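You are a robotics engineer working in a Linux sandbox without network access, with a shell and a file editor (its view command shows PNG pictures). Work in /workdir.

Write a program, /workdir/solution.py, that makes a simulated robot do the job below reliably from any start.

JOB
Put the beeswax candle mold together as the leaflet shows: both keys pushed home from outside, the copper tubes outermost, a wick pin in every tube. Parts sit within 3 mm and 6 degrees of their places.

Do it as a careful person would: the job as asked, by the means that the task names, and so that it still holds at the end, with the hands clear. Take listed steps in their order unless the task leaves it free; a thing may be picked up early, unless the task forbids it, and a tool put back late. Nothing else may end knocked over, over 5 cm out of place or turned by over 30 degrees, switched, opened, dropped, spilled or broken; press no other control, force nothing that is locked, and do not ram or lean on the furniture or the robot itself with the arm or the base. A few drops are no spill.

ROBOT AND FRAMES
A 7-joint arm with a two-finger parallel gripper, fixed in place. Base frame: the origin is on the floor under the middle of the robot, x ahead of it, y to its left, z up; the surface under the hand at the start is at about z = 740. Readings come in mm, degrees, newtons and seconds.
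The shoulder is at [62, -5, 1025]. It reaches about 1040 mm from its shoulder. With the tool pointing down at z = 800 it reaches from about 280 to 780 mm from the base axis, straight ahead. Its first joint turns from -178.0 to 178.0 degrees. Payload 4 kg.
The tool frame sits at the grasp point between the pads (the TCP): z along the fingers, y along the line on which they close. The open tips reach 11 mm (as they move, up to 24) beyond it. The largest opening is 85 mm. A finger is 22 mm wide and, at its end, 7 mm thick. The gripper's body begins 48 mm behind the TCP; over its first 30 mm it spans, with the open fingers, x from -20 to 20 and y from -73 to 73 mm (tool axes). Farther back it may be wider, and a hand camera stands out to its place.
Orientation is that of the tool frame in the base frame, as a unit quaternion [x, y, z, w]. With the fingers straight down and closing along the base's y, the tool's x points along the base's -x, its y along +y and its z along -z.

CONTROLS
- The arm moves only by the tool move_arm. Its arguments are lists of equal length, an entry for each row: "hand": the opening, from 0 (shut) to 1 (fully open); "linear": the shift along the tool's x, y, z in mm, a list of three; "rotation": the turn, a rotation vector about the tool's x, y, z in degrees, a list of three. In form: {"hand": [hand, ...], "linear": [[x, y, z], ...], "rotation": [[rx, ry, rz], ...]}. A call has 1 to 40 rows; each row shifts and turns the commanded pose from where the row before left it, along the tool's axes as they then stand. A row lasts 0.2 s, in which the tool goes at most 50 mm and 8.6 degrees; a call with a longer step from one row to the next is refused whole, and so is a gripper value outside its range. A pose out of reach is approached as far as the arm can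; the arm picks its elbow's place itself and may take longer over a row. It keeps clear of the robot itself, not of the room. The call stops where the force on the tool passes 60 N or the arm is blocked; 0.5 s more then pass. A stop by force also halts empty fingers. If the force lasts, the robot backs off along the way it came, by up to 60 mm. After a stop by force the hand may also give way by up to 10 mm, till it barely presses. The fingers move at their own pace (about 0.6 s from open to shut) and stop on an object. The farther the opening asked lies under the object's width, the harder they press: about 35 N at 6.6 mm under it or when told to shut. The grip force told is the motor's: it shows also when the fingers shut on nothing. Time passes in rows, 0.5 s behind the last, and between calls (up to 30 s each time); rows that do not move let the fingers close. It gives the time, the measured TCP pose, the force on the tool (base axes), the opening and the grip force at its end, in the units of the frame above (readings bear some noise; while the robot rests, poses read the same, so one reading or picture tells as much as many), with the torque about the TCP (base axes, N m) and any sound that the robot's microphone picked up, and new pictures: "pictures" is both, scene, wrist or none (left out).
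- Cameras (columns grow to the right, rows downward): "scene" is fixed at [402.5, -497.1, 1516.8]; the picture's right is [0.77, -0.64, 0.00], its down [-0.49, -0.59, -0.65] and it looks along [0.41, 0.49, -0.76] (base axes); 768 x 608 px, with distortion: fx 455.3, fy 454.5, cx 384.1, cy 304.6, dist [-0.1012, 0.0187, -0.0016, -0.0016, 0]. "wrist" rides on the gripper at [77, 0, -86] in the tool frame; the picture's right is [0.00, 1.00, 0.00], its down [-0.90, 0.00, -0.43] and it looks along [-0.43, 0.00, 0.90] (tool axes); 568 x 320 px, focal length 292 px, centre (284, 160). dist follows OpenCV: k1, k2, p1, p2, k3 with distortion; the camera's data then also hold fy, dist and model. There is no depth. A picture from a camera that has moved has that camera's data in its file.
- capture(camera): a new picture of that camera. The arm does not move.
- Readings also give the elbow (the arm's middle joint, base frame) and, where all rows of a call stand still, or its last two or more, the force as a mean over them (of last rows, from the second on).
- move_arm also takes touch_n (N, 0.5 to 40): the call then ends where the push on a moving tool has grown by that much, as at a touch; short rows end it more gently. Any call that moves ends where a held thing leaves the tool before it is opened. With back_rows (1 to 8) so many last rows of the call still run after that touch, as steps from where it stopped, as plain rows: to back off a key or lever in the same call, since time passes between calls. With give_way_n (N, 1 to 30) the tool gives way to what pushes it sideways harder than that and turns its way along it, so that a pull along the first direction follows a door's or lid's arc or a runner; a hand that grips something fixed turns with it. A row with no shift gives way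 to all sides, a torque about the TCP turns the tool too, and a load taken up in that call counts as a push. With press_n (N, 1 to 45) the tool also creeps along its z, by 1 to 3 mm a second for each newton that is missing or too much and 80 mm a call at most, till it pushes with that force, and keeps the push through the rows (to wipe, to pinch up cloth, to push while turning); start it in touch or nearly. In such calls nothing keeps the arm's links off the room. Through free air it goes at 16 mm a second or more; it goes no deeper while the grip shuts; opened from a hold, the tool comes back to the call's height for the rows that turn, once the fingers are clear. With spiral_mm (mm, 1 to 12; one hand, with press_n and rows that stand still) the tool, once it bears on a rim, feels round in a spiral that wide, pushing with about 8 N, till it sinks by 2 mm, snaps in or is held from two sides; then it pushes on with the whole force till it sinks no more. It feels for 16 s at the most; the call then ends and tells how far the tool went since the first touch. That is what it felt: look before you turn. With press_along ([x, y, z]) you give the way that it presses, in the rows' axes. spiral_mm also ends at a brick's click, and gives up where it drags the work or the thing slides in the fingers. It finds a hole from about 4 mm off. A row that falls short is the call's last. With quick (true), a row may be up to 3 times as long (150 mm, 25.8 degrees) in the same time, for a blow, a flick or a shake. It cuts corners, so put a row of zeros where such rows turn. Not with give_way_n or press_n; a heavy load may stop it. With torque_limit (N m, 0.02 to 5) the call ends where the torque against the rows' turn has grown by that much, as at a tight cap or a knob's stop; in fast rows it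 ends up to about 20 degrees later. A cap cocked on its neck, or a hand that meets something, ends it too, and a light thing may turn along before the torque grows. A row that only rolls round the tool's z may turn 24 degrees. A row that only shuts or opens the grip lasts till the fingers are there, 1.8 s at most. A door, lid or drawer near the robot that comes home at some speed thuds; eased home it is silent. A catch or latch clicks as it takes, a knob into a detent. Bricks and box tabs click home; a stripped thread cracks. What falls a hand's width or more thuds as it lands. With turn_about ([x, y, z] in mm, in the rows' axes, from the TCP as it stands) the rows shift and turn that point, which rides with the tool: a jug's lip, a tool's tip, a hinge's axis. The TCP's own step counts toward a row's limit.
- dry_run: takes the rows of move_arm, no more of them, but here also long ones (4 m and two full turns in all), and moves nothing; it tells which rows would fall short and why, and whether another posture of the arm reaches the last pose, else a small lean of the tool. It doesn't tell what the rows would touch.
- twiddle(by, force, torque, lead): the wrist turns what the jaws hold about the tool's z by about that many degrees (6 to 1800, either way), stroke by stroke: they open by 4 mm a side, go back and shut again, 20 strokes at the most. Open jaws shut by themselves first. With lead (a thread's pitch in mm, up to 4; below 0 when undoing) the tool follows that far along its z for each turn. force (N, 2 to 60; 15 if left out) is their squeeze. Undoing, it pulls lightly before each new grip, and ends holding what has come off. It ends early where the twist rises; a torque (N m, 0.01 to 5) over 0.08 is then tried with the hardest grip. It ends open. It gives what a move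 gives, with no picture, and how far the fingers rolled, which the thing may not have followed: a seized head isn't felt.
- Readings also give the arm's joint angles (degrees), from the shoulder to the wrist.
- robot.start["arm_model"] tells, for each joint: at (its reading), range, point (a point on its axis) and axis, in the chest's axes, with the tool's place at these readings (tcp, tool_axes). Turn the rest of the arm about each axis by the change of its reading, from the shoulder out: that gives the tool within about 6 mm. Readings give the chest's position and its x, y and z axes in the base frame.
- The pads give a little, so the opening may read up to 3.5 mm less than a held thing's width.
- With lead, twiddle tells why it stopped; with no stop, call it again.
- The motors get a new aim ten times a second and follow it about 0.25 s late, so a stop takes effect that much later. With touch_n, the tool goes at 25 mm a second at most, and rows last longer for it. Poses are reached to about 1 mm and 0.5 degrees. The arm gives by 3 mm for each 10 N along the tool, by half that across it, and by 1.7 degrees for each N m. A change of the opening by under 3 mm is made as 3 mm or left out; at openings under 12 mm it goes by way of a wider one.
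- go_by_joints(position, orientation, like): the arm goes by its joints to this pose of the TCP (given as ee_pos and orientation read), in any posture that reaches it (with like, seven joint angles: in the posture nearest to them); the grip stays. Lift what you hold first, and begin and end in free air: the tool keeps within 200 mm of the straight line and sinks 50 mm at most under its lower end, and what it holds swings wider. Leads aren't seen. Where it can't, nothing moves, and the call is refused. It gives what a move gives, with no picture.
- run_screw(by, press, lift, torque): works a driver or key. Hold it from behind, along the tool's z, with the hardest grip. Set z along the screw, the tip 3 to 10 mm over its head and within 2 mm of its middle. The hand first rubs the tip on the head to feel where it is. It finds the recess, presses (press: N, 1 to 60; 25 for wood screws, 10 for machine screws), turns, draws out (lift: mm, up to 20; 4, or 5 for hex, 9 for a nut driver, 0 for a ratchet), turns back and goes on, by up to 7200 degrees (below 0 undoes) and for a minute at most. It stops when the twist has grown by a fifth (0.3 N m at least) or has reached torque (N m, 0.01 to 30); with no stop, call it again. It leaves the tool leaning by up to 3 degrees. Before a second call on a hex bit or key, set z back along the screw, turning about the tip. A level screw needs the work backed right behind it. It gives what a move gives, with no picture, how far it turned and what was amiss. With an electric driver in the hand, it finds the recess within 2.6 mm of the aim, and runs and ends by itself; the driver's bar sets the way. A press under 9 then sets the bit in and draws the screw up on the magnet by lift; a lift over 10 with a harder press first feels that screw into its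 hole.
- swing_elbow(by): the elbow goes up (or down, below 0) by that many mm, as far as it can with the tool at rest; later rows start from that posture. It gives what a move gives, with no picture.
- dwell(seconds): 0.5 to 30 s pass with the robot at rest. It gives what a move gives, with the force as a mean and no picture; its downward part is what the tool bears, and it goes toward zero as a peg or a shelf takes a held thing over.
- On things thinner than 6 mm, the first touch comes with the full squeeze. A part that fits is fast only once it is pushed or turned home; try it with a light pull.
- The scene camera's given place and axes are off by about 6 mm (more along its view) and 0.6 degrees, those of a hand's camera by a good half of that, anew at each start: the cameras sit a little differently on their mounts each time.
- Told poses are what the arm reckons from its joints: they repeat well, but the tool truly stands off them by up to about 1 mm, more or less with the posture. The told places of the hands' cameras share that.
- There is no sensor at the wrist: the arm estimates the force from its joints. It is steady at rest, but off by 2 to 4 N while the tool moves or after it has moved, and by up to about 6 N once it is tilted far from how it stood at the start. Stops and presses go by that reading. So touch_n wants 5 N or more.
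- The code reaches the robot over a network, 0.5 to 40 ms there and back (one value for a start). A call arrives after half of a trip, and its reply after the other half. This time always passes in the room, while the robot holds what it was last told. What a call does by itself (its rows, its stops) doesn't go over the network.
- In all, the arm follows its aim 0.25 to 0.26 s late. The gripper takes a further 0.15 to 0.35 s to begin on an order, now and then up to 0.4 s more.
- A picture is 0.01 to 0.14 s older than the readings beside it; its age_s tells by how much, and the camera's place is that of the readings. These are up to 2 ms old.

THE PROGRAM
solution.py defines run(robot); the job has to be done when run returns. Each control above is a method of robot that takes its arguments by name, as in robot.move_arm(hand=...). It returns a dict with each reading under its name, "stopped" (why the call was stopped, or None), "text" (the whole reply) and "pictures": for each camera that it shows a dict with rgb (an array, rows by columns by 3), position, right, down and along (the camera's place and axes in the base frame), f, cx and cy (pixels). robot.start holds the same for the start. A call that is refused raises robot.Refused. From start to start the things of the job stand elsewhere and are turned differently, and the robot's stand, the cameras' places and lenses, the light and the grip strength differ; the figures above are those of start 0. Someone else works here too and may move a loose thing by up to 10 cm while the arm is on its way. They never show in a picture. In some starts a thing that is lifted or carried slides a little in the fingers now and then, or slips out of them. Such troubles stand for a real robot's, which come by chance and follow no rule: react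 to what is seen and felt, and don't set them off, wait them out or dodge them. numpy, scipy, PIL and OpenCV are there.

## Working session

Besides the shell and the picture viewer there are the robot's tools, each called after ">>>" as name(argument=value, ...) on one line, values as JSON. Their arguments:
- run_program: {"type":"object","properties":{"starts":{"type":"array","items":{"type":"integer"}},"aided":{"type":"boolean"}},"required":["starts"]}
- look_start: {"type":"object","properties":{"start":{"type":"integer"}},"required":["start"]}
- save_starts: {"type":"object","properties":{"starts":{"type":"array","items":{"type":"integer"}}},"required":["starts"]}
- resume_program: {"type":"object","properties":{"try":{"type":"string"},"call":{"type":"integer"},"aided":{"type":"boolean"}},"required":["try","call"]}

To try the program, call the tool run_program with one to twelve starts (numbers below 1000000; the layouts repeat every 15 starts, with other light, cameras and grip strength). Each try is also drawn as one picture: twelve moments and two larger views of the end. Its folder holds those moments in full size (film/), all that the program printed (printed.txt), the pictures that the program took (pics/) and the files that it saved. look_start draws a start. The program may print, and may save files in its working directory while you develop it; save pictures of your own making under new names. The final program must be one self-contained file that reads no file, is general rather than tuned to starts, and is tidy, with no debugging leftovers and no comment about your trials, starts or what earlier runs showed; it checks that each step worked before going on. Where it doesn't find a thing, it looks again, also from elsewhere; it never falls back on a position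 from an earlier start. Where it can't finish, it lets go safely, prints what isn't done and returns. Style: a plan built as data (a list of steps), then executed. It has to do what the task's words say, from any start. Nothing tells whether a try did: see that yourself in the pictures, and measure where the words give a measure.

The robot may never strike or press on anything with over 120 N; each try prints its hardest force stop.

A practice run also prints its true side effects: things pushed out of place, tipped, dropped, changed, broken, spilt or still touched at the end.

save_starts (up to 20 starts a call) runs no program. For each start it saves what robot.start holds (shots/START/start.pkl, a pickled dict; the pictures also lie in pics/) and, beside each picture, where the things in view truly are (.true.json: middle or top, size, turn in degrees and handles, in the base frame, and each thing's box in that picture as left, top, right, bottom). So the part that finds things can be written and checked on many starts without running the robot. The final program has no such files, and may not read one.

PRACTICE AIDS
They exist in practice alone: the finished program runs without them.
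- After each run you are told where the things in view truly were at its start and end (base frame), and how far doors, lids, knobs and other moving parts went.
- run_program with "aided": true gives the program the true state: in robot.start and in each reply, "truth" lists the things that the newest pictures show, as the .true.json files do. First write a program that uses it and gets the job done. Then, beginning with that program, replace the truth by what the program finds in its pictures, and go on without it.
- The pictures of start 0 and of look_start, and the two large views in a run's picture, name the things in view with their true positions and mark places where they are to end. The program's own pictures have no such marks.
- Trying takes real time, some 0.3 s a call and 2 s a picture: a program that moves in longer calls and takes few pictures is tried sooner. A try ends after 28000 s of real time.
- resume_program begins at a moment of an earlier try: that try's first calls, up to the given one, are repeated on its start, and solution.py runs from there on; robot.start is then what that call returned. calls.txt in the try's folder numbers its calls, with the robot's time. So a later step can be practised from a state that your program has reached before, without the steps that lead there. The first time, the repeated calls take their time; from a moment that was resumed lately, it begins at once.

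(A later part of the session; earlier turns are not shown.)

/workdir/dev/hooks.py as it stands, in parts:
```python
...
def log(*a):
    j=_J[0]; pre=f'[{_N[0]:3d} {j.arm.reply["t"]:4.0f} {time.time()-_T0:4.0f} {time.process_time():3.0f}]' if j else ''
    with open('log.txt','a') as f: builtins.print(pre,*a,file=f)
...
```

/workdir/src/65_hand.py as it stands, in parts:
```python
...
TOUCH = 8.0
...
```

>>> run_program(starts=[75,76,77,85,79])

```text
start 75: the program ran to its end; ended at 1521 s after 475 calls; force stops 0; side effects: mold pin5 on the floor; picture: runs/020_start75/film.png
truly, at the start (base frame, mm): mold base middle [589.0, 135.0, 752.0], turned -40.0 degrees; sealing strip middle [625.0, 427.0, 758.0], turned 0.0 degrees; mold end middle [580.0, 363.0, 816.0], turned -90.0 degrees; locking key middle [599.0, 303.0, 750.0], turned -122.0 degrees; mold end middle [680.0, 363.0, 816.0], turned -90.0 degrees; locking key middle [496.0, 417.0, 758.0], turned -77.0 degrees; mold top middle [571.0, 545.0, 759.0], turned -164.0 degrees; copper tube middle [506.0, -198.0, 802.0], turned -87.0 degrees; wick pin middle [648.0, -121.0, 803.0], turned -87.0 degrees; pewter tube middle [472.0, -28.0, 751.0], turned 114.0 degrees; wick pin middle [652.0, -191.0, 803.0], turned -87.0 degrees; pewter tube middle [510.0, -268.0, 802.0], turned -87.0 degrees; wick pin middle [656.0, -261.0, 803.0], turned -87.0 degrees; pewter tube middle [571.0, -194.0, 802.0], turned -87.0 degrees; wick pin middle [712.0, -117.0, 803.0], turned -87.0 degrees; pewter tube middle [575.0, -264.0, 802.0], turned -87.0 degrees
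truly, at the end (base frame, mm): mold base middle [592.0, 132.0, 752.0], turned -40.0 degrees; sealing strip middle [593.0, 132.0, 764.0], turned -40.0 degrees; mold end middle [683.0, 56.0, 814.0], turned -40.0 degrees; locking key middle [497.0, 212.0, 863.0], turned 140.0 degrees; mold end middle [502.0, 208.0, 814.0], turned 140.0 degrees; locking key middle [689.0, 52.0, 863.0], turned -40.0 degrees; mold top middle [592.0, 132.0, 846.0], turned 140.0 degrees; copper tube middle [653.0, 80.0, 813.0], turned -73.0 degrees; wick pin middle [628.0, 101.0, 834.0], turned -146.0 degrees; pewter tube middle [555.0, 163.0, 813.0], turned -41.0 degrees; wick pin middle [736.0, 13.0, 795.0], turned -2.0 degrees; pewter tube middle [629.0, 101.0, 813.0], turned -64.0 degrees; wick pin middle [606.0, 121.0, 834.0], turned -130.0 degrees; pewter tube middle [605.0, 122.0, 813.0], turned -74.0 degrees; wick pin middle [582.0, 142.0, 834.0], turned -130.0 degrees; pewter tube middle [581.0, 143.0, 813.0], turned -73.0 degrees
sealing strip: no clear way for the hand
wick pin 2: the pin slipped out of the fingers
wick pin 6: the arm stopped on its way: fell short
wick pin 6: the arm stopped on its way: fell short
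wick pin 6: swing_elbow was refused: 436.60170871603236 is not a number from -400 to 400
wick pin 6: the pin is not where it was
wick pin 6: the arm stopped on its way: fell short
wick pin 6: no pin is in sight
wick pin 6: the arm stopped on its way: fell short
wick pin 6: no pin is in sight
wick pin 6: no pin is in sight
wick pin 6: no pin is in sight
Not done: wick pin 6, last check

start 76: the program ran to its end; ended at 1054 s after 313 calls; force stops 0; side effects: none; picture: runs/020_start76/film.png
truly, at the start (base frame, mm): mold base middle [605.0, 202.0, 752.0], turned 17.0 degrees; sealing strip middle [625.0, 527.0, 758.0], turned 0.0 degrees; mold end middle [580.0, 463.0, 816.0], turned -90.0 degrees; locking key middle [503.0, 414.0, 750.0], turned 7.0 degrees; mold end middle [680.0, 463.0, 816.0], turned -90.0 degrees; locking key middle [570.0, 401.0, 750.0], turned -142.0 degrees; mold top middle [551.0, 619.0, 764.0], turned -14.0 degrees; copper tube middle [547.0, -93.0, 802.0], turned 115.0 degrees; wick pin middle [625.0, -27.0, 803.0], turned -90.0 degrees; pewter tube middle [465.0, 59.0, 751.0], turned -106.0 degrees; wick pin middle [625.0, -97.0, 803.0], turned -90.0 degrees; pewter tube middle [480.0, -165.0, 802.0], turned -90.0 degrees; wick pin middle [625.0, -167.0, 803.0], turned -90.0 degrees; pewter tube middle [759.0, -185.0, 751.0], turned -43.0 degrees; wick pin middle [690.0, -27.0, 803.0], turned -90.0 degrees; pewter tube middle [545.0, -165.0, 802.0], turned -90.0 degrees
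truly, at the end (base frame, mm): mold base middle [599.0, 201.0, 752.0], turned 16.0 degrees; sealing strip middle [600.0, 201.0, 764.0], turned 16.0 degrees; mold end middle [713.0, 234.0, 814.0], turned -164.0 degrees; locking key middle [765.0, 491.0, 749.0], turned -89.0 degrees; mold end middle [487.0, 168.0, 814.0], turned -163.0 degrees; locking key middle [483.0, 167.0, 863.0], turned -163.0 degrees; mold top middle [600.0, 201.0, 846.0], turned 16.0 degrees; copper tube middle [547.0, -93.0, 802.0], turned 115.0 degrees; wick pin middle [625.0, -27.0, 803.0], turned -90.0 degrees; pewter tube middle [465.0, 59.0, 751.0], turned -106.0 degrees; wick pin middle [625.0, -97.0, 803.0], turned -90.0 degrees; pewter tube middle [480.0, -165.0, 802.0], turned -90.0 degrees; wick pin middle [625.0, -167.0, 803.0], turned -90.0 degrees; pewter tube middle [759.0, -185.0, 751.0], turned -43.0 degrees; wick pin middle [690.0, -27.0, 803.0], turned -90.0 degrees; pewter tube middle [545.0, -165.0, 802.0], turned -90.0 degrees
key 1: the key is not to be seen in its slot
key 1: the key has moved
key 1: the key cannot be grasped where it is
key 1: the key cannot be grasped where it is
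Not done: key 1, check of the keys, tube 1, tube 2, tube 3, tube 4, tube 5, tube 6, wick pin 1, wick pin 2, wick pin 3, wick pin 4, wick pin 5, wick pin 6, last check

start 77: the program ran to its end; ended at 1432 s after 440 calls; force stops 0; side effects: none; picture: runs/020_start77/film.png
truly, at the start (base frame, mm): mold base middle [614.0, 192.0, 752.0], turned -76.0 degrees; sealing strip middle [575.0, 477.0, 758.0], turned 0.0 degrees; mold end middle [530.0, 413.0, 816.0], turned -90.0 degrees; locking key middle [442.0, 335.0, 750.0], turned -126.0 degrees; mold end middle [630.0, 413.0, 816.0], turned -90.0 degrees; locking key middle [456.0, 407.0, 758.0], turned 175.0 degrees; mold top middle [500.0, 595.0, 759.0], turned 21.0 degrees; copper tube middle [429.0, -131.0, 802.0], turned -90.0 degrees; wick pin middle [576.0, -64.0, 803.0], turned -90.0 degrees; pewter tube middle [381.0, -159.0, 751.0], turned -177.0 degrees; wick pin middle [575.0, -134.0, 803.0], turned -90.0 degrees; pewter tube middle [428.0, -201.0, 802.0], turned -90.0 degrees; wick pin middle [575.0, -204.0, 803.0], turned -90.0 degrees; pewter tube middle [494.0, -132.0, 802.0], turned -90.0 degrees; wick pin middle [641.0, -64.0, 803.0], turned -90.0 degrees; pewter tube middle [731.0, -198.0, 751.0], turned 75.0 degrees
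truly, at the end (base frame, mm): mold base middle [614.0, 192.0, 752.0], turned -76.0 degrees; sealing strip middle [615.0, 192.0, 764.0], turned 104.0 degrees; mold end middle [587.0, 307.0, 814.0], turned -76.0 degrees; locking key middle [586.0, 312.0, 863.0], turned 104.0 degrees; mold end middle [642.0, 78.0, 814.0], turned -76.0 degrees; locking key middle [644.0, 73.0, 863.0], turned -76.0 degrees; mold top middle [615.0, 192.0, 846.0], turned 104.0 degrees; copper tube middle [596.0, 270.0, 813.0], turned 5.0 degrees; wick pin middle [596.0, 271.0, 834.0], turned 13.0 degrees; pewter tube middle [626.0, 145.0, 813.0], turned -172.0 degrees; wick pin middle [604.0, 240.0, 834.0], turned -167.0 degrees; pewter tube middle [603.0, 240.0, 813.0], turned 15.0 degrees; wick pin middle [612.0, 208.0, 834.0], turned 14.0 degrees; pewter tube middle [612.0, 208.0, 813.0], turned -7.0 degrees; wick pin middle [620.0, 176.0, 834.0], turned 14.0 degrees; pewter tube middle [619.0, 177.0, 813.0], turned 122.0 degrees
top: the arm stopped on its way: fell short
top: the arm stopped on its way: fell short
top: the arm stopped on its way: fell short
top: the arm stopped on its way: fell short
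wick pin 2: the pin slipped out of the fingers
The mold is assembled.

start 85: the program ran to its end; ended at 1105 s after 316 calls; force stops 0; side effects: none; picture: runs/020_start85/film.png
truly, at the start (base frame, mm): mold base middle [560.0, -3.0, 752.0], turned 132.0 degrees; sealing strip middle [575.0, 327.0, 758.0], turned 0.0 degrees; mold end middle [530.0, 263.0, 816.0], turned -90.0 degrees; locking key middle [390.0, 310.0, 758.0], turned -46.0 degrees; mold end middle [630.0, 263.0, 816.0], turned -90.0 degrees; locking key middle [559.0, 187.0, 750.0], turned -110.0 degrees; mold top middle [548.0, 419.0, 764.0], turned 178.0 degrees; copper tube middle [431.0, -285.0, 802.0], turned -89.0 degrees; wick pin middle [577.0, -215.0, 803.0], turned -89.0 degrees; pewter tube middle [429.0, -429.0, 751.0], turned 47.0 degrees; wick pin middle [577.0, -285.0, 803.0], turned -89.0 degrees; pewter tube middle [432.0, -355.0, 802.0], turned -89.0 degrees; wick pin middle [578.0, -355.0, 803.0], turned -89.0 degrees; pewter tube middle [699.0, -342.0, 751.0], turned 1.0 degrees; wick pin middle [641.0, -214.0, 803.0], turned -89.0 degrees; pewter tube middle [497.0, -355.0, 802.0], turned -89.0 degrees
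truly, at the end (base frame, mm): mold base middle [560.0, -3.0, 752.0], turned 132.0 degrees; sealing strip middle [561.0, -3.0, 764.0], turned -49.0 degrees; mold end middle [482.0, 86.0, 814.0], turned -49.0 degrees; locking key middle [479.0, 90.0, 863.0], turned 131.0 degrees; mold end middle [639.0, -92.0, 814.0], turned -48.0 degrees; locking key middle [642.0, -96.0, 863.0], turned -49.0 degrees; mold top middle [561.0, -3.0, 846.0], turned 131.0 degrees; copper tube middle [507.0, 57.0, 813.0], turned -66.0 degrees; wick pin middle [507.0, 57.0, 834.0], turned -138.0 degrees; pewter tube middle [570.0, -15.0, 813.0], turned 165.0 degrees; wick pin middle [723.0, -126.0, 768.0], turned -82.0 degrees; pewter tube middle [529.0, 32.0, 813.0], turned -68.0 degrees; wick pin middle [571.0, -16.0, 834.0], turned -139.0 degrees; pewter tube middle [593.0, -40.0, 813.0], turned 98.0 degrees; wick pin middle [551.0, 9.0, 834.0], turned -49.0 degrees; pewter tube middle [551.0, 8.0, 813.0], turned -69.0 degrees
wick pin 2: the pin slipped out of the fingers
wick pin 2: the pin cannot be grasped where it is
wick pin 2: the pin cannot be grasped where it is
wick pin 2: the pin cannot be grasped where it is
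wick pin 2: the pin cannot be grasped where it is
Not done: wick pin 2, last check

start 79: the program ran to its end; ended at 2596 s after 954 calls; force stops 0; side effects: none; picture: runs/020_start79/film.png
truly, at the start (base frame, mm): mold base middle [486.0, 223.0, 752.0], turned 151.0 degrees; sealing strip middle [525.0, 527.0, 758.0], turned 0.0 degrees; mold end middle [480.0, 463.0, 816.0], turned -90.0 degrees; locking key middle [353.0, 517.0, 758.0], turned -10.0 degrees; mold end middle [580.0, 463.0, 816.0], turned -90.0 degrees; locking key middle [374.0, 427.0, 758.0], turned -28.0 degrees; mold top middle [447.0, 655.0, 759.0], turned 18.0 degrees; copper tube middle [378.0, -77.0, 802.0], turned -88.0 degrees; wick pin middle [522.0, -4.0, 803.0], turned -88.0 degrees; pewter tube middle [512.0, -226.0, 751.0], turned -85.0 degrees; wick pin middle [524.0, -74.0, 803.0], turned -88.0 degrees; pewter tube middle [381.0, -147.0, 802.0], turned -88.0 degrees; wick pin middle [526.0, -144.0, 803.0], turned -88.0 degrees; pewter tube middle [443.0, -75.0, 802.0], turned -88.0 degrees; wick pin middle [587.0, -2.0, 803.0], turned -88.0 degrees; pewter tube middle [446.0, -145.0, 802.0], turned -88.0 degrees
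truly, at the end (base frame, mm): mold base middle [487.0, 223.0, 752.0], turned 151.0 degrees; mold end middle [590.0, 167.0, 814.0], turned -29.0 degrees; locking key middle [597.0, 163.0, 863.0], turned -29.0 degrees; mold end middle [383.0, 280.0, 814.0], turned 151.0 degrees; locking key middle [369.0, 288.0, 863.0], turned 150.0 degrees; mold top middle [487.0, 224.0, 846.0], turned 151.0 degrees; copper tube middle [558.0, 186.0, 813.0], turned -54.0 degrees; wick pin middle [557.0, 185.0, 834.0], turned -117.0 degrees; pewter tube middle [444.0, 246.0, 813.0], turned -92.0 degrees; wick pin middle [461.0, -279.0, 755.0], turned 113.0 degrees; pewter tube middle [529.0, 201.0, 813.0], turned -69.0 degrees; wick pin middle [530.0, 201.0, 834.0], turned -118.0 degrees; pewter tube middle [501.0, 216.0, 813.0], turned -71.0 degrees; wick pin middle [501.0, 215.0, 834.0], turned -118.0 degrees; pewter tube middle [473.0, 231.0, 813.0], turned -61.0 degrees; wick pin middle [473.0, 231.0, 834.0], turned -117.0 degrees
tube 5: the pewter is not where it was
tube 5: the pewter is not where it was
tube 5: the pewter is not where it was
tube 5: the pewter is not where it was
tube 5: the pewter cannot be grasped where it is
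tube 6: the copper slipped out of the fingers
wick pin 2: the pin slipped out of the fingers
wick pin 2: the pin is not where it was
Not done: wick pin 6, last check
```

```bash
cd /workdir; cat > dev/lg.sh <<'E'
# dev/lg.sh RUN from to [full]: log lines between call numbers
awk -v a=$2 -v b=$3 '{n=substr($0,2,3)+0} n>=a&&n<=b' runs/$1/log.txt | { [ -n "$4" ] && cat || grep -v "  study\|  mold\|  hold"; } | sed -E 's/^\[ *([0-9]+) +([0-9]+) +[0-9]+ +[0-9]+\]/\1 t\2/; s/the force on the tool changed by as much as was asked; the commanded pose now lies on the row.s line, as far along as the tool got/TOUCH/; s/out of reach, approached as far as the arm can/OOR/; s/; the commanded pose is now the measured one//' | cut -c1-190
E
sh dev/lg.sh 020_start76 0 999 | head -120
```

```text
22 t78 survey [-0.  -2.3 -1. ] [ 0.1  0.2 -0.2] {}
22 t78 ===== sealing strip
24 t117 locate strip [625.1 526.9 758.5] up [  0.  -1. 100.] moved 1.0 q 0.75
24 t117 pick strip cost 4.3 at (-64, 0, 4) w30 tilt 30 open 42 room 30 to None [500. 320. 750.]
29 t134 put cost 1.4 tilt 30 open 50 early 0 room 18 on None
31 t143   insert short 0.7 F [-0.5 -1.1  2.3] [-0.6  0.5 -0.4] [-0.   0.1  0.2]
35 t155 locate strip [501. 320. 750.] up [ -0.  -3. 100.] moved 1.3 q 0.64
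35 t155 pick strip cost 0.4 at (0, 0, 4) w30 tilt 2 open 50 room 30 to base [604.6 202.4 764. ]
40 t168 put cost 0.2 tilt 2 open 50 early 3 room 36 on base
43 t177   insert short 0.3 F [-1.7 -1.6  1.7] [ 0.1 -0.1 -0.3] [0.3 0.3 0.2]
47 t186 SEATED strip 0.83 [ 0.7  0.  -0.1] 0.7 -0.3
47 t186 ===== end 1
50 t194 locate end [580.4 462.9 816. ] up [  0.   0. 100.] moved 0.5 q 0.79
50 t194 pick end cost 1.0 at (0, 0, 48) w36 tilt 15 open 56 room 47 to base [718.1 236.6 813.5]
55 t207 put cost 0.3 tilt 15 open 56 early 0 room 39 on base
57 t214   insert short -0.0 F [-0.7  0.   1.3] [0.3 0.2 0.1] [-0.1 -0.1 -0. ]
61 t220 SEATED end 0.73 [-0.  -0.2  0.4] 0.5 -0.4
61 t220 ===== end 2
64 t230 locate end [680.4 463.2 815.6] up [ -0.   0. 100.] moved 0.9 q 0.79
64 t230 pick end cost 2.4 at (0, 0, 48) w14 tilt 30 open 34 room 37 to base [491.9 168.7 813.5]
70 t246 put cost 1.1 tilt 30 open 34 early 0 room 46 on base
72 t253   insert short 0.8 F [-1.5 -2.8  4.9] [-0.7 -0.2 -0.5] [0.  0.1 0.1]
76 t262 SEATED end 0.69 [-0.4 -0.2  0.9] 0.6 -0.5
76 t262 ===== top
78 t272 locate top [551.3 618.5 763.9] up [  0.   1. 100.] moved 0.7 q 0.89
78 t272 pick top cost 5.9 at (0, 0, 0) w57.7 tilt 20 open 78 room 36 to base [605.6 202.4 845.5]
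83 t285 put cost 1.3 tilt 20 open 78 early 0 room 24 on base
86 t298   insert short 1.0 F [-0.2  1.1  2.4] [ 1.3  0.3 -0.8] [-0.2  0.2  0.1]
90 t306 SEATED top 0.86 [ 0.5 -0.4  0.3] 0.4 -0.1
90 t306 ===== key 1
92 t313 locate key [502.5 413.7 749.5] up [  1.  -0. 100.] moved 0.8 q 0.82
92 t313 pick key cost 1.9 at (0, 0, -4.5) w48 tilt 1 open 68 room 41 to None [500. 300. 750.]
97 t326 put cost 0.1 tilt 2 open 68 early 0 room 33 on None
99 t334    reply stopped in row 5: TOUCH |  F [-0.7 -0.7  0.8] w 48.1
99 t334   insert short -0.2 F [-0.7 -0.7  0.8] [-0.3  0.2  0.2] [ 0.  -0.  -0.4]
103 t343 locate key [500.3 299.8 750.3] up [ -0.  -0. 100.] moved 0.8 q 0.67
103 t343 pick key cost 1.5 at (16.5, 0, 0) w18 tilt 15 open 38 room 28 to base [723.  237.4 862.7]
108 t354 put cost 0.5 tilt 14 open 38 early 4.0 room 46 on base
113 t375   insert short 0.5 F [3.  0.1 0.4] [ 0.9  0.1 -1.3] [0.  0.1 0.2]
117 t383 PRINT key 1: the key is not to be seen in its slot
119 t386    reply None | OOR: row 1 (row 1: joint 4 at its end (1 is at the shoulder); short by 12.0 mm and 0.0 degrees) F [ 0.7 -0.5 -1.2] w 66.0
126 t417 locate key [784.6 312.5 749.5] up [-14.  99.  -1.] moved 165.2 q 0.73
126 t417 SHOVE key [784.6 312.5 749.5] [-2.9 19.8  0. ] [ 0.5 -0.5 -0.7]
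132 t438 locate key [796.6 325.5 748.5] up [42. 91.  1.] moved 28.3 q 0.75
132 t438 SHOVE key [796.6 325.5 748.5] [-90.9  41.7   0. ] [ 0.4 -0.  -0.9]
138 t475 locate key [709.  374.  749.2] up [55. 84. -0.] moved 11.4 q 0.68
138 t475 pick key cost 7.2 at (14, 0, 0) w19.6 tilt 34 open 40 room 37 to None [500. 300. 764.]
140 t485 PRINT key 1: the key has moved
149 t516 locate key [783.2 425.1 748.9] up [75. 66.  0.] moved 97.2 q 0.77
149 t516 SHOVE key [783.2 425.1 748.9] [15.1 13.1  0. ] [ 0.4  0.  -0.9]
155 t534 locate key [800.7 436.2 749.2] up [92. 40.  2.] moved 10.9 q 0.73
155 t534 SHOVE key [800.7 436.2 749.2] [-18.3  -8.1   0. ] [ 0.5  0.2 -0.8]
161 t556 locate key [779.6 427.  749.1] up [90. 45.  0.] moved 4.7 q 0.72
161 t556 SHOVE key [779.6 427.  749.1] [17.9  8.9  0. ] [ 0.4  0.  -0.9]
167 t571 locate key [801.5 434.1 749.2] up [99. 16.  2.] moved 11.6 q 0.74
167 t571 SHOVE key [801.5 434.1 749.2] [-19.8  -3.1   0. ] [ 0.6  0.1 -0.8]
173 t592 locate key [777.9 429.3 749.4] up [97. 24.  1.] moved 6.2 q 0.7
173 t592 SHOVE key [777.9 429.3 749.4] [19.4  4.7  0. ] [ 0.4  0.1 -0.9]
177 t606 ===== key 2
179 t612 locate key [570.3 400.9 750.5] up [ -0.  -1. 100.] moved 1.2 q 0.7
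179 t612 pick key cost 0.2 at (16.5, 0, 0) w18 tilt 1 open 38 room 44 to base [487.4 167.5 862.7]
184 t622 put cost 0.1 tilt 0 open 38 early 0 room 35 on base
186 t629   insert short -0.7 F [-3.1 -2.4  3.4] [ 0.7 -0.3 -0.8] [-0.1 -0.1 -0.2]
195 t648   squeezed
197 t652 SEATED key 0.81 [0.4 0.2 0.4] 0.5 0.3
197 t652 ===== check of the keys
197 t652 ===== key 1
200 t661 locate key [795.6 432.8 748.5] up [99. 15.  1.] moved 4.5 q 0.75
200 t661 SHOVE key [795.6 432.8 748.5] [-19.8  -3.    0. ] [ 0.6  0.1 -0.8]
206 t681 locate key [770.2 429.2 748.9] up [97. 23.  6.] moved 8.1 q 0.69
206 t681 SHOVE key [770.2 429.2 748.9] [19.5  4.7  0. ] [ 0.4 -0.  -0.9]
212 t698 locate key [782.  431.  748.7] up [99. 16.  1.] moved 9.2 q 0.73
212 t698 SHOVE key [782.  431.  748.7] [-19.7  -3.3   0. ] [ 0.6  0.1 -0.8]
215 t711    reply stopped in row 9: TOUCH |  F [-1.6  0.  -0.5] w 0.0
218 t720 locate key [781.9 430.3 749.1] up [99. 16.  0.] moved 0.9 q 0.73
218 t720 SHOVE key [781.9 430.3 749.1] [-19.7  -3.3   0. ] [ 0.6  0.1 -0.8]
221 t731    reply stopped in row 9: TOUCH |  F [-1.7  0.5 -0.6] w 0.0
224 t741 locate key [781.9 430.4 749.1] up [99. 17.  0.] moved 0.1 q 0.76
224 t741 SHOVE key [781.9 430.4 749.1] [-19.7  -3.3   0. ] [ 0.6  0.1 -0.8]
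227 t752    reply stopped in row 10: TOUCH |  F [ 1.1 -0.3 -1.1] w 0.0
230 t761 locate key [782.  430.4 748.9] up [99. 16.  0.] moved 0.3 q 0.77
230 t761 SHOVE key [782.  430.4 748.9] [-19.7  -3.3   0. ] [ 0.6  0.1 -0.8]
233 t772    reply stopped in row 10: TOUCH |  F [-0.4 -0.5 -0.9] w 0.0
236 t782 locate key [781.9 430.7 749.2] up [99. 16.  0.] moved 0.5 q 0.75
236 t782 SHOVE key [781.9 430.7 749.2] [-19.7  -3.3   0. ] [ 0.6  0.1 -0.8]
239 t793    reply stopped in row 11: TOUCH |  F [-0.5  0.1 -1.6] w 0.0
242 t802 locate key [781.1 430.5 748.9] up [98. 17.  1.] moved 1.2 q 0.74
242 t802 SHOVE key [781.1 430.5 748.9] [-19.7  -3.5   0. ] [ 0.6  0.1 -0.8]
248 t824 locate key [759.5 424.7 748.9] up [96. 29.  1.] moved 5.5 q 0.74
248 t824 SHOVE key [759.5 424.7 748.9] [19.1  5.8  0. ] [ 0.4 -0.  -0.9]
254 t839 locate key [780.9 428.5 748.9] up [100.   6.   1.] moved 8.8 q 0.77
254 t839 SHOVE key [780.9 428.5 748.9] [-20.   -1.1   0. ] [ 0.6  0.  -0.8]
258 t855 ===== check of the keys
258 t855 ===== key 1
260 t862 locate key [760.  425.8 749.9] up [98. 18.  0.] moved 5.2 q 0.73
260 t862 SHOVE key [760.  425.8 749.9] [19.7  3.7  0. ] [ 0.4 -0.1 -0.9]
263 t873    reply stopped in row 18: TOUCH |  F [ 0.1 -0.4 -0.5] w 0.0
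266 t880 locate key [773.7 428.2 748.8] up [98. 19. -0.] moved 3.7 q 0.79
266 t880 SHOVE key [773.7 428.2 748.8] [19.7  3.7  0. ] [ 0.4  0.2 -0.9]
272 t897 locate key [795.5 430.9 748.3] up [100.  -0.   1.] moved 7.7 q 0.78
272 t897 SHOVE key [795.5 430.9 748.3] [-20.   0.   0.] [ 0.6 -0.  -0.8]
280 t924 locate key [772.8 430.7 749.2] up [100.   8.   0.] moved 5.4 q 0.73
280 t924 SHOVE key [772.8 430.7 749.2] [-1.6 19.9  0. ] [ 0.4 -0.  -0.9]
286 t946 locate key [773.  449.5 749.3] up [100.   3.   1.] moved 3.3 q 0.75
286 t946 SHOVE key [773.  449.5 749.3] [-10.5  17.    0. ] [ 0.4  0.  -0.9]
292 t972 locate key [761.7 466.7 749.7] up [100.   5.   2.] moved 1.6 q 0.72
292 t972 SHOVE key [761.7 466.7 749.7] [-1.1 20.   0. ] [ 0.4  0.1 -0.9]
298 t991 locate key [761.3 487.2 749.5] up [100.   4.   2.] moved 1.3 q 0.76
298 t991 SHOVE key [761.3 487.2 749.5] [  0.7 -20.    0. ] [ 0.6  0.1 -0.8]
304 t1007 locate key [765.2 470.7 747.9] up [100.   5.   1.] moved 5.9 q 0.71
304 t1007 SHOVE key [765.2 470.7 747.9] [-0.9 20.   0. ] [ 0.4  0.1 -0.9]
310 t1028 locate key [765.  490.8 749.2] up [100.   3.   1.] moved 1.6 q 0.76
310 t1028 PRINT key 1: the key cannot be grasped where it is
310 t1028 ===== check of the keys
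310 t1028 ===== key 1
312 t1042 locate key [764.9 491.4 748.4] up [100.   3.   1.] moved 1.0 q 0.76
312 t1042 PRINT key 1: the key cannot be grasped where it is
312 t1042 ===== check of the keys
313 t1054 PRINT Not done: key 1, check of the keys, tube 1, tube 2, tube 3, tube 4, tube 5, tube 6, wick pin 1, wick pin 2, wick pin 3, wick pin 4, wick pin 5, wick pin 6, last check
```

```bash
cd /workdir; ls; ls src dev; wc -l src/*.py; cat dev/lg.sh; cat dev/stress.txt; ls -d runs/* 2>/dev/null | tail; ls tries 2>/dev/null | tail
```

```text
dev
pics
runs
shots
solution.py
src
start0
v
dev:
all4.sh
build.sh
cal.pkl
cal0.pkl
climb_old.py
colrows.pkl
e1.py
e2.py
e3.py
e4.py
e5.py
found15.pkl
found16.pkl
found19.pkl
found20.pkl
found21.pkl
found22.pkl
found23.pkl
found24.pkl
found25.pkl
found26.pkl
found27.pkl
found28.pkl
found29.pkl
found30.pkl
found32.pkl
found33.pkl
found36.pkl
found37.pkl
found39.pkl
found43.pkl
found44.pkl
head.py
hooks.py
lg.sh
lib.py
ls_true.py
m1.py
m2.py
m3.py
m4.py
m5.py
m6.py
mc.py
meas.py
mont.py
p1.py
p2.py
p3.py
p4.py
pics.py
pinpics.pkl
plans.sh
poses.py
stats.py
stress.py
stress.txt
sub.py
sv.py
t1.py
t10.py
t11.py
t12.py
t13.py
t14.py
t2.py
t3.py
t4.py
t5.py
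t6.py
t7.py
t8.py
t9.py
x1.py
xlib.py

src:
00_head.py
10_geometry.py
20_parts.py
30_view.py
35_find.py
40_arm.py
50_plan.py
55_grasp.py
60_sight.py
65_hand.py
70_job.py
   22 src/00_head.py
  197 src/10_geometry.py
  151 src/20_parts.py
  171 src/30_view.py
  234 src/35_find.py
  140 src/40_arm.py
  116 src/50_plan.py
  206 src/55_grasp.py
  149 src/60_sight.py
  223 src/65_hand.py
  281 src/70_job.py
 1890 total
# dev/lg.sh RUN from to [full]: log lines between call numbers
awk -v a=$2 -v b=$3 '{n=substr($0,2,3)+0} n>=a&&n<=b' runs/$1/log.txt | { [ -n "$4" ] && cat || grep -v "  study\|  mold\|  hold"; } | sed -E 's/^\[ *([0-9]+) +([0-9]+) +[0-9]+ +[0-9]+\]/\1 t\2/; s/the force on the tool changed by as much as was asked; the commanded pose now lies on the row.s line, as far along as the tool got/TOUCH/; s/out of reach, approached as far as the arm can/OOR/; s/; the commanded pose is now the measured one//' | cut -c1-190
pin:2
runs/018_start70
runs/018_start71
runs/018_start72
runs/018_start74
runs/019_start65
runs/020_start75
runs/020_start76
runs/020_start77
runs/020_start79
runs/020_start85
```

```bash
cd /workdir; cat src/00_head.py src/10_geometry.py src/20_parts.py
```

```text
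"""Puts the candle mold together: strip, ends, top, keys, tubes, wick pins.

The hand camera finds the parts by fitting their known shapes to its pictures. Each step of PLAN looks at
its part, picks a grasp that suits both the part and its place, measures the part in the fingers, sets it
in under a force guard and checks the outcome in a new picture. Lengths are in mm, angles in degrees.
"""
import itertools
from collections import Counter
from dataclasses import dataclass
from functools import cached_property, lru_cache

import cv2
import numpy as np
from scipy.ndimage import maximum_filter
from scipy.spatial import ConvexHull, KDTree
from scipy.spatial.transform import Rotation


class Trouble(Exception):
    """Something did not go as meant; the step is tried afresh."""


# ---------------------------------------------------------------- poses

X, Y, Z = np.eye(3)
FAR = 1e4


def unit(v):
    v = np.asarray(v, float)
    return v / np.maximum(np.linalg.norm(v, axis=-1, keepdims=True), 1e-12)


def turn(axis, degrees):
    """Rotation matrix about an axis."""
    return Rotation.from_rotvec(unit(axis) * np.radians(degrees)).as_matrix()


def rotvec(R):
    return Rotation.from_matrix(R).as_rotvec(degrees=True)


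def pose(p=(0, 0, 0), R=np.eye(3)):
    T = np.eye(4)
    T[:3, :3], T[:3, 3] = R, p
    return T


def spin(axis, degrees):
    return pose(R=turn(axis, degrees))


def flat(x, y, z, yaw):
    """Pose of a thing that stands level."""
    return pose((x, y, z), turn(Z, yaw))


def inv(T):
    return pose(-T[:3, :3].T @ T[:3, 3], T[:3, :3].T)


def apply(T, points):
    return np.asarray(points) @ T[:3, :3].T + T[:3, 3]


def shifted(T, by):
    return pose(T[:3, 3] + by, T[:3, :3])


def nudged(T, d):
    """T shifted by d[:3] (mm) and turned about its own origin by d[3:] (radians), in the outer axes."""
    return pose(T[:3, 3] + d[:3], Rotation.from_rotvec(d[3:]).as_matrix() @ T[:3, :3])


def difference(A, B):
    """The nudge that takes B to A."""
    return np.r_[A[:3, 3] - B[:3, 3], np.radians(rotvec(A[:3, :3] @ B[:3, :3].T))]


def heading(v):
    return np.degrees(np.arctan2(v[1], v[0]))


def angle(a, b):
    return np.degrees(np.arccos(np.clip(np.vecdot(unit(a), unit(b)), -1, 1)))


def wrap(degrees):
    return (degrees + 180) % 360 - 180


def align(a, b):
    """The smallest rotation that takes direction a to direction b."""
    axis = np.cross(a, b)
    if np.linalg.norm(axis) < 1e-9:
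        axis = np.cross(a, X if abs(unit(a)[0]) < 0.9 else Y)
    return turn(axis, angle(a, b))


# ---------------------------------------------------------------- shapes

def box(x, y, z):
    """Corners of a box; each argument is a range, or a full size about zero."""
    spans = [(-s / 2, s / 2) if np.isscalar(s) else s for s in (x, y, z)]
    return np.array(list(itertools.product(*spans)), float)


def ring(radius, z, x=0.0, y=0.0, sides=20):
    a = np.arange(sides) * 2 * np.pi / sides
    return np.column_stack([x + radius * np.cos(a), y + radius * np.sin(a), np.full(sides, float(z))])


def lathe(*profile):
    """Corners of a convex turned body from (radius, z) pairs."""
    return np.vstack([ring(r, z) for r, z in profile])


def rectangle(dx, dy, z, x=0.0, y=0.0):
    return np.array([(x + a * dx / 2, y + b * dy / 2, z) for a, b in ((-1, -1), (1, -1), (1, 1), (-1, 1))], float)


class Solid:
    """A convex body: its corners, its faces as planes, and its edges."""

    def __init__(self, corners):
        hull = ConvexHull(corners)
        self.corners = hull.points[hull.vertices]
        planes = hull.equations[np.unique(hull.equations.round(4) + 0.0, axis=0, return_index=True)[1]]
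        self.normals, self.offsets = planes[:, :3], planes[:, 3]
        self.centre = (self.corners.min(0) + self.corners.max(0)) / 2
        self.radius = np.linalg.norm(self.corners - self.centre, axis=1).max()
        self.facets = [(hull.points[s], e[:3]) for s, e in zip(hull.simplices, hull.equations)]
        self.edges = []
        for i, (simplex, neighbours) in enumerate(zip(hull.simplices, hull.neighbors)):
            for k, j in enumerate(neighbours):
                n1, n2 = hull.equations[i, :3], hull.equations[j, :3]
                if j > i and n1 @ n2 < 0.9999:
                    self.edges.append((*hull.points[np.delete(simplex, k)], n1, n2))

    def distance(self, points):
        """Signed distance, understated beside edges and corners."""
        return (points @ self.normals.T + self.offsets).max(-1)

    def hides(self, points, eye):
        """Which of the points lie behind this body as seen from the eye."""
        at_point = points @ self.normals.T + self.offsets + 0.25
        at_eye = self.normals @ eye + self.offsets + 0.25
        with np.errstate(divide="ignore", invalid="ignore"):
            cut = at_point / (at_point - at_eye)
        enter = np.where(at_point > 0, np.where(at_eye > 0, 2.0, cut), 0.0).max(1)
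        leave = np.where((at_eye > 0) & (at_point <= 0), cut, 1.0).min(1)
        return enter < leave


class Shape:
    """Convex pieces, each with a material, and the rims of their holes (corners, normal of the face)."""

    def __init__(self, pieces, rims=(), step=4.0):
        self.solids = [Solid(corners) for _, corners in pieces]
        self.materials = [material for material, _ in pieces]
        self.corners = np.vstack([s.corners for s in self.solids])
        self.radius = np.linalg.norm(self.corners, axis=1).max()
        self.rims = [(np.asarray(corners, float), np.asarray(normal, float)) for corners, normal in rims]
        self.step = step

    def distance(self, points):
        return np.min([s.distance(points) for s in self.solids], axis=0)

    def lowest(self, T):
        return apply(T, self.corners)[:, 2].min()

    @cached_property
    def outline(self):
        """Points along all edges: place, tangent, the normals on both sides, and whether it is a crease."""
        rows = []
        edges = [(e, s) for s in self.solids for e in s.edges]
        edges += [((a, b, n, n), None) for c, n in self.rims for a, b in zip(c, np.roll(c, -1, 0))]
        for (a, b, n1, n2), solid in edges:
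            count = max(1, int(np.linalg.norm(b - a) / self.step))
            points = a + np.outer((np.arange(count) + 0.5) / count, b - a)
            others = [s for s in self.solids if s is not solid]
            covered = np.zeros(count, int)
            if solid is not None and others:
                probes = points + 0.3 * unit([n1 + n2, n1 - n2, n2 - n1])[:, None]
                covered = (np.min([s.distance(probes) for s in others], axis=0) < 0).sum(0)
            crease = solid is None or n1 @ n2 < 0.8
            rows += [np.r_[p, unit(b - a), n1, n2, crease] for p in points[covered == 0]]
            for p in points[(covered == 2) & crease]:
                buried = min(s.distance(p + 0.3 * unit(n1 - n2)) for s in others) < 0
                side, floor = (n2, -n1) if buried else (n1, -n2)
                rows.append(np.r_[p, unit(b - a), side, floor, True])
        rows = np.array(rows)
        return rows[:, :3], rows[:, 3:6], rows[:, 6:9], rows[:, 9:12], rows[:, 12] > 0

    @cached_property
    def skin(self):
        """Points spread evenly over the surface, just under it: place, normal and material."""
        facets = [(c, n, m) for s, m in zip(self.solids, self.materials) for c, n in s.facets]
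        corners, normals, materials = (np.array(column) for column in zip(*facets))
        area = np.linalg.norm(np.cross(corners[:, 1] - corners[:, 0], corners[:, 2] - corners[:, 0]), axis=1)
        random = np.random.default_rng(0)
        i = random.choice(len(area), 600, p=area / area.sum())
        points = np.einsum("ij,ijk->ik", random.dirichlet(np.ones(3), len(i)), corners[i])
        keep = self.distance(points + 0.3 * normals[i]) > 0
        for rim, _ in self.rims:
            keep &= ((points < rim.min(0) - 0.5) | (points > rim.max(0) + 0.5)).any(1)
        return (points - 0.8 * normals[i])[keep], normals[i][keep], materials[i][keep]

    @cached_property
    def cloud(self):
        """Points all over the surface, about one and a half steps apart, with the corners."""
        points = []
        for corners, _ in (facet for solid in self.solids for facet in solid.facets):
            count = int(np.linalg.norm(corners - np.roll(corners, 1, 0), axis=1).max() / self.step) + 1
            i, j = np.triu_indices(count + 1)
            points.append(np.column_stack([i, j - i, count - j]) @ corners / count)
        points = np.vstack(points)
        thinned = np.unique(np.floor(points / (1.5 * self.step)), axis=0, return_index=True)[1]
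        return np.vstack([self.corners, points[thinned]]).astype(np.float32)


# ---------------------------------------------------------------- the things of the job

TABLE = 740.0
TALLEST = 145.0
FLOORS = [TABLE + height for height in (4, 24, 50, 114)]
END_X = 118.0
TUBE_X = (np.arange(6) - 2.5) * 32.0
RACK_HOLES = [(x, y) for x in (-105.0, -40.0) for y in (-70.0, 0.0, 70.0)]
SOCKETS = [(-5.0, -72.0), (95.0, -72.0)]
TRAY_HEIGHT = 8.0
RACK_HEIGHT = 43.6
KNOB, ROD_TIP = 45 * Z, -55.5 * Z

# Where parts can wait: on which carrier, at which poses on it, and from what height they are lowered there.
TUBE_HOMES = ("rack", [pose((x, y, 62)) for x, y in RACK_HOLES], 46)
HOMES = {"pewter": TUBE_HOMES, "copper": TUBE_HOMES,
         "pin": ("rack", [pose((x, y, 63.2)) for x in (40, 105) for y in (-70, 0, 70)], 60),
         "end": ("tray", [flat(x, y, 75.5, 90) for x, y in SOCKETS], 28),
         "strip": ("tray", [pose((x, y, 18)) for x, y in ((0, 15), (40, -8))], 20),
         "top": ("tray", [pose((0, -5, 15)), pose((0, 67, 23.5))], 24)}


def tube_shape(metal):
    return Shape([(metal, lathe((14.2, 54), (14.2, 40))), (metal, lathe((11.1, 40), (9.35, -38), (3.55, -54)))],
                 [(ring(10.1, 54), Z)], step=3.0)


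def pin_shape():
    fin = np.vstack([box(17, 2.4, (26, 30.5)), rectangle(6, 2.4, 19)])
    cross = [("brass", c @ turn(Z, a)) for a in (0, 90) for c in (box(26, 2.4, (30.5, 33)), fin)]
    return Shape([("red", lathe((5.6, 55.5), (7.4, 52.3), (7.4, 33))),
                  ("steel", np.vstack([ring(1.55, z, sides=12) for z in (ROD_TIP[2], 30.5)]))] + cross, step=2.5)


def end_shape():
    hole = np.array([(0, -5.7, 38.4), (0, 5.7, 38.4), (0, 5.7, 51.1), (0, -5.7, 51.1)])
    return Shape([("wood", box(14, 56, (-49.5, 25))),
                  ("wood", np.vstack([box(14, 36, (25, 62.5)), rectangle(9, 28, 67)])),
                  ("wood", np.vstack([box(14, 36, (-63, -49.5)), rectangle(9, 30, -67)]))],
                 [(hole + 7 * s * X, s * X) for s in (-1, 1)], step=3.0)


SHAPES = {
    "base": Shape([("wood", box(290, 90, 24))],
                  [(rectangle(197.8, 31.7, 12), Z)] + [(rectangle(15.2, 37.2, 12, s * END_X), Z) for s in (-1, 1)]),
    "strip": Shape([("rubber", box(196, 30, 20))], [(ring(9.7, 10, x), Z) for x in TUBE_X]),
    "end": end_shape(),
    "top": Shape([("wood", box(290, 56, 14))],
                 [(c, s * Z) for s in (-1, 1) for c in [ring(11.8, 7 * s, x) for x in TUBE_X]
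                  + [rectangle(15.4, 37.4, 7 * s, x) for x in (-END_X, END_X)]]),
    "key": Shape([("cream", box((2, 24), 18, (-10, 9.6))),
                  ("cream", np.vstack([box((-18, 2), 10.3, (-10, 1.1)), box((-24, -23), 6, (-8, -1))]))], step=2.0),
    "pewter": tube_shape("pewter"),
    "copper": tube_shape("copper"),
    "pin": pin_shape(),
    "tray": Shape([("slate", box(299.5, 209.5, (0, TRAY_HEIGHT)))]
                  + [("pine", box(60, 38, (8, 26)) + (x, y, 0)) for x, y in SOCKETS]
                  + [("pine", box(8, 60, (8, 16.5)) + (x, 67, 0)) for x in (-96, 96)], step=6.0),
    "rack": Shape([("slate", box(279.5, 209.5, (0, TRAY_HEIGHT))),
                   ("pine", box((-130, -15), 190, (8, RACK_HEIGHT))), ("pine", box((20, 125), 190, (8, 58)))],
                  [(ring(11.3, RACK_HEIGHT, x, y, 12), Z) for x, y in RACK_HOLES], step=6.0),
    "leaflet": Shape([("white", box((0, 3), 410, (0, 298)) @ turn(Y, 30).T + (-94, 0, 1.5)),
                      ("white", box(188, 410, (0, 2)))], step=10.0),
    "pan": Shape([("laundry", np.vstack([ring(radius, z, x, y, 12) for radius, z in ((32, 0), (35, 74))
                                         for x, y, _ in rectangle(160, 220, 0)]))], step=10.0),
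}

# The ways each thing can rest, as turns from upright; things that stay where they are only stand level.
UPRIGHT = np.eye(3)
STANCES = {"strip": [UPRIGHT, turn(X, 90)], "top": [UPRIGHT], "end": [UPRIGHT, turn(Y, 90)],
           "key": [UPRIGHT, turn(X, 90), turn(X, -90), turn(Y, -16) @ turn(X, 180), turn(Y, 90)],
           "pewter": [UPRIGHT, turn(Y, 25), turn(Y, 86.5), turn(Y, 180)], "pin": [UPRIGHT, turn(Y, 98) @ turn(Z, 45)]}
STANCES["copper"] = STANCES["pewter"]
ROUND = ("pewter", "copper", "pin")
INVENTORY = {"base": 1, "leaflet": 1, "pan": 1, "rack": 1, "top": 1, "end": 2, "strip": 1, "tray": 1,
             "pin": 6, "pewter": 4, "copper": 2, "key": 2}
LARGE = list(INVENTORY)[:8]
SCENERY = ("leaflet", "pan")
CARRIERS = ("rack", "tray")
HALF_TURN = [np.eye(4), spin(Z, 180)]
SYMMETRY = {"base": HALF_TURN, "strip": HALF_TURN, "top": HALF_TURN, "end": HALF_TURN, "pan": HALF_TURN,
            "pin": [spin(Z, a) for a in range(0, 360, 90)]}

# Poses in which a thing looks much the same, and which a search therefore tries as well.
LOOKALIKES = {"strip": [pose((x, 0, 0)) for x in (-32, 32)], "top": [pose((x, 0, 0)) for x in (-32, 32)],
              "pewter": [spin(Y, 173)], "copper": [spin(Y, 173)], "key": [spin(X, a) for a in (90, 180, 270)]}

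# Ranges of red over green, blue over green and brightness, as logarithms and relative to the table's.
COLOURS = {"table": ((-0.04, 0.07), (-0.25, 0.08), (-0.5, 0.3)), "pine": ((-0.03, 0.25), (-1.8, -0.07), (-1.3, 0.2)),
           "cream": ((-0.16, 0.1), (-0.6, 0.27), (-1.0, 0.5)), "wood": ((0.27, 0.95), (-1.6, 0.2), (-2.4, -0.2)),
           "copper": ((0.2, 0.95), (-2.2, 0.1), (-2.4, 0.2)), "red": ((0.8, 2.0), (-1.6, 0.6), (-1.5, 0.0)),
           "pewter": ((-0.55, -0.05), (0.1, 0.85), (-1.55, 0.4)), "slate": ((-0.55, 0.05), (0.2, 0.9), (-2.4, -0.45)),
           "rubber": ((-0.06, 0.45), (0.1, 0.9), (-2.7, -1.35)), "white": ((-0.4, -0.06), (0.17, 0.7), (-0.8, 0.5)),
           "laundry": ((-1.8, -0.05), (-0.4, 0.7), (-1.6, 0.5))}


def apart(kind, poses, T):
    """How far any corner of a thing at each of these poses is from where T puts it, symmetry allowed for."""
    corners = SHAPES[kind].corners
    marks = box(*np.column_stack([corners.min(0), corners.max(0)])) * ((0, 0, 1) if kind in ROUND else 1)
    placed = marks @ poses[..., :3, :3].mT + poses[..., None, :3, 3]
    return np.min([np.linalg.norm(placed - apply(T @ S, marks), axis=-1).max(-1)
                   for S in SYMMETRY.get(kind, [np.eye(4)])], axis=0)


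@dataclass(eq=False)
class Thing:
    kind: str
    pose: np.ndarray
    place: np.ndarray = None  # its pose relative to the base, once it belongs to the mold
    astray: bool = False  # it has fallen, and lies only somewhere near its pose
    fumbles: tuple = ()  # tool poses from which a grasp has failed

    @property
    def shape(self):
        return SHAPES[self.kind]

    @property
    def body(self):
        return self.shape, self.pose


# ---------------------------------------------------------------- the hand

def tip_reach(width):
    """How far the finger tips stand beyond the TCP at this opening."""
    return np.sqrt(57.15 ** 2 - (width / 2 - 4.9) ** 2) - 32.6


@lru_cache(maxsize=None)
def finger_shape(width):
    """Both fingers in the tool frame at an opening in whole mm."""
    def link(half, *outline):
        return np.array([(x, y, z) for x in (-half, half) for y, z in outline], float)

    y, z = width / 2, tip_reach(width)
    elbow = 54 + 0.2 * width
    finger = [link(11, (y, z - 38), (y, z - 3), (y + 7, z - 3), (y + 7, z - 38)),
              link(8, (y, z - 3), (y, z), (y + 7, z), (y + 7, z - 3)),
              link(8, (y + 7, z - 42), (y + 7, z - 6.5), (y + 13.5, z - 6.5), (y + 13.5, z - 42)),
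              link(14, (y + 1, z - 38), (y + 15, z - 38), (y + 32, z - 46), (y + 32, z - 58), (y + 1, z - 54)),
              link(14, (y + 19, z - 52), (y + 32, z - 48), (elbow + 2, -64), (elbow, -88), (30, -92)),
              link(20, (y + 1, z - 42), (y + 14, z - 42), (22, -80), (5, -80))]
    return Shape([("hand", c * (1, s, 1)) for c in finger for s in (-1, 1)])


WRIST = Shape([("hand", c) for c in (
    box(40, 84, (-80, -52)), lathe((42, -76), (44, -140)), lathe((48, -140), (50, -360)),
    box((66, 106), 40, (-122, -86)), box((40, 100), 96, (-200, -122)), box((-76, -40), 44, (-140, -88)))], step=8.0)
```

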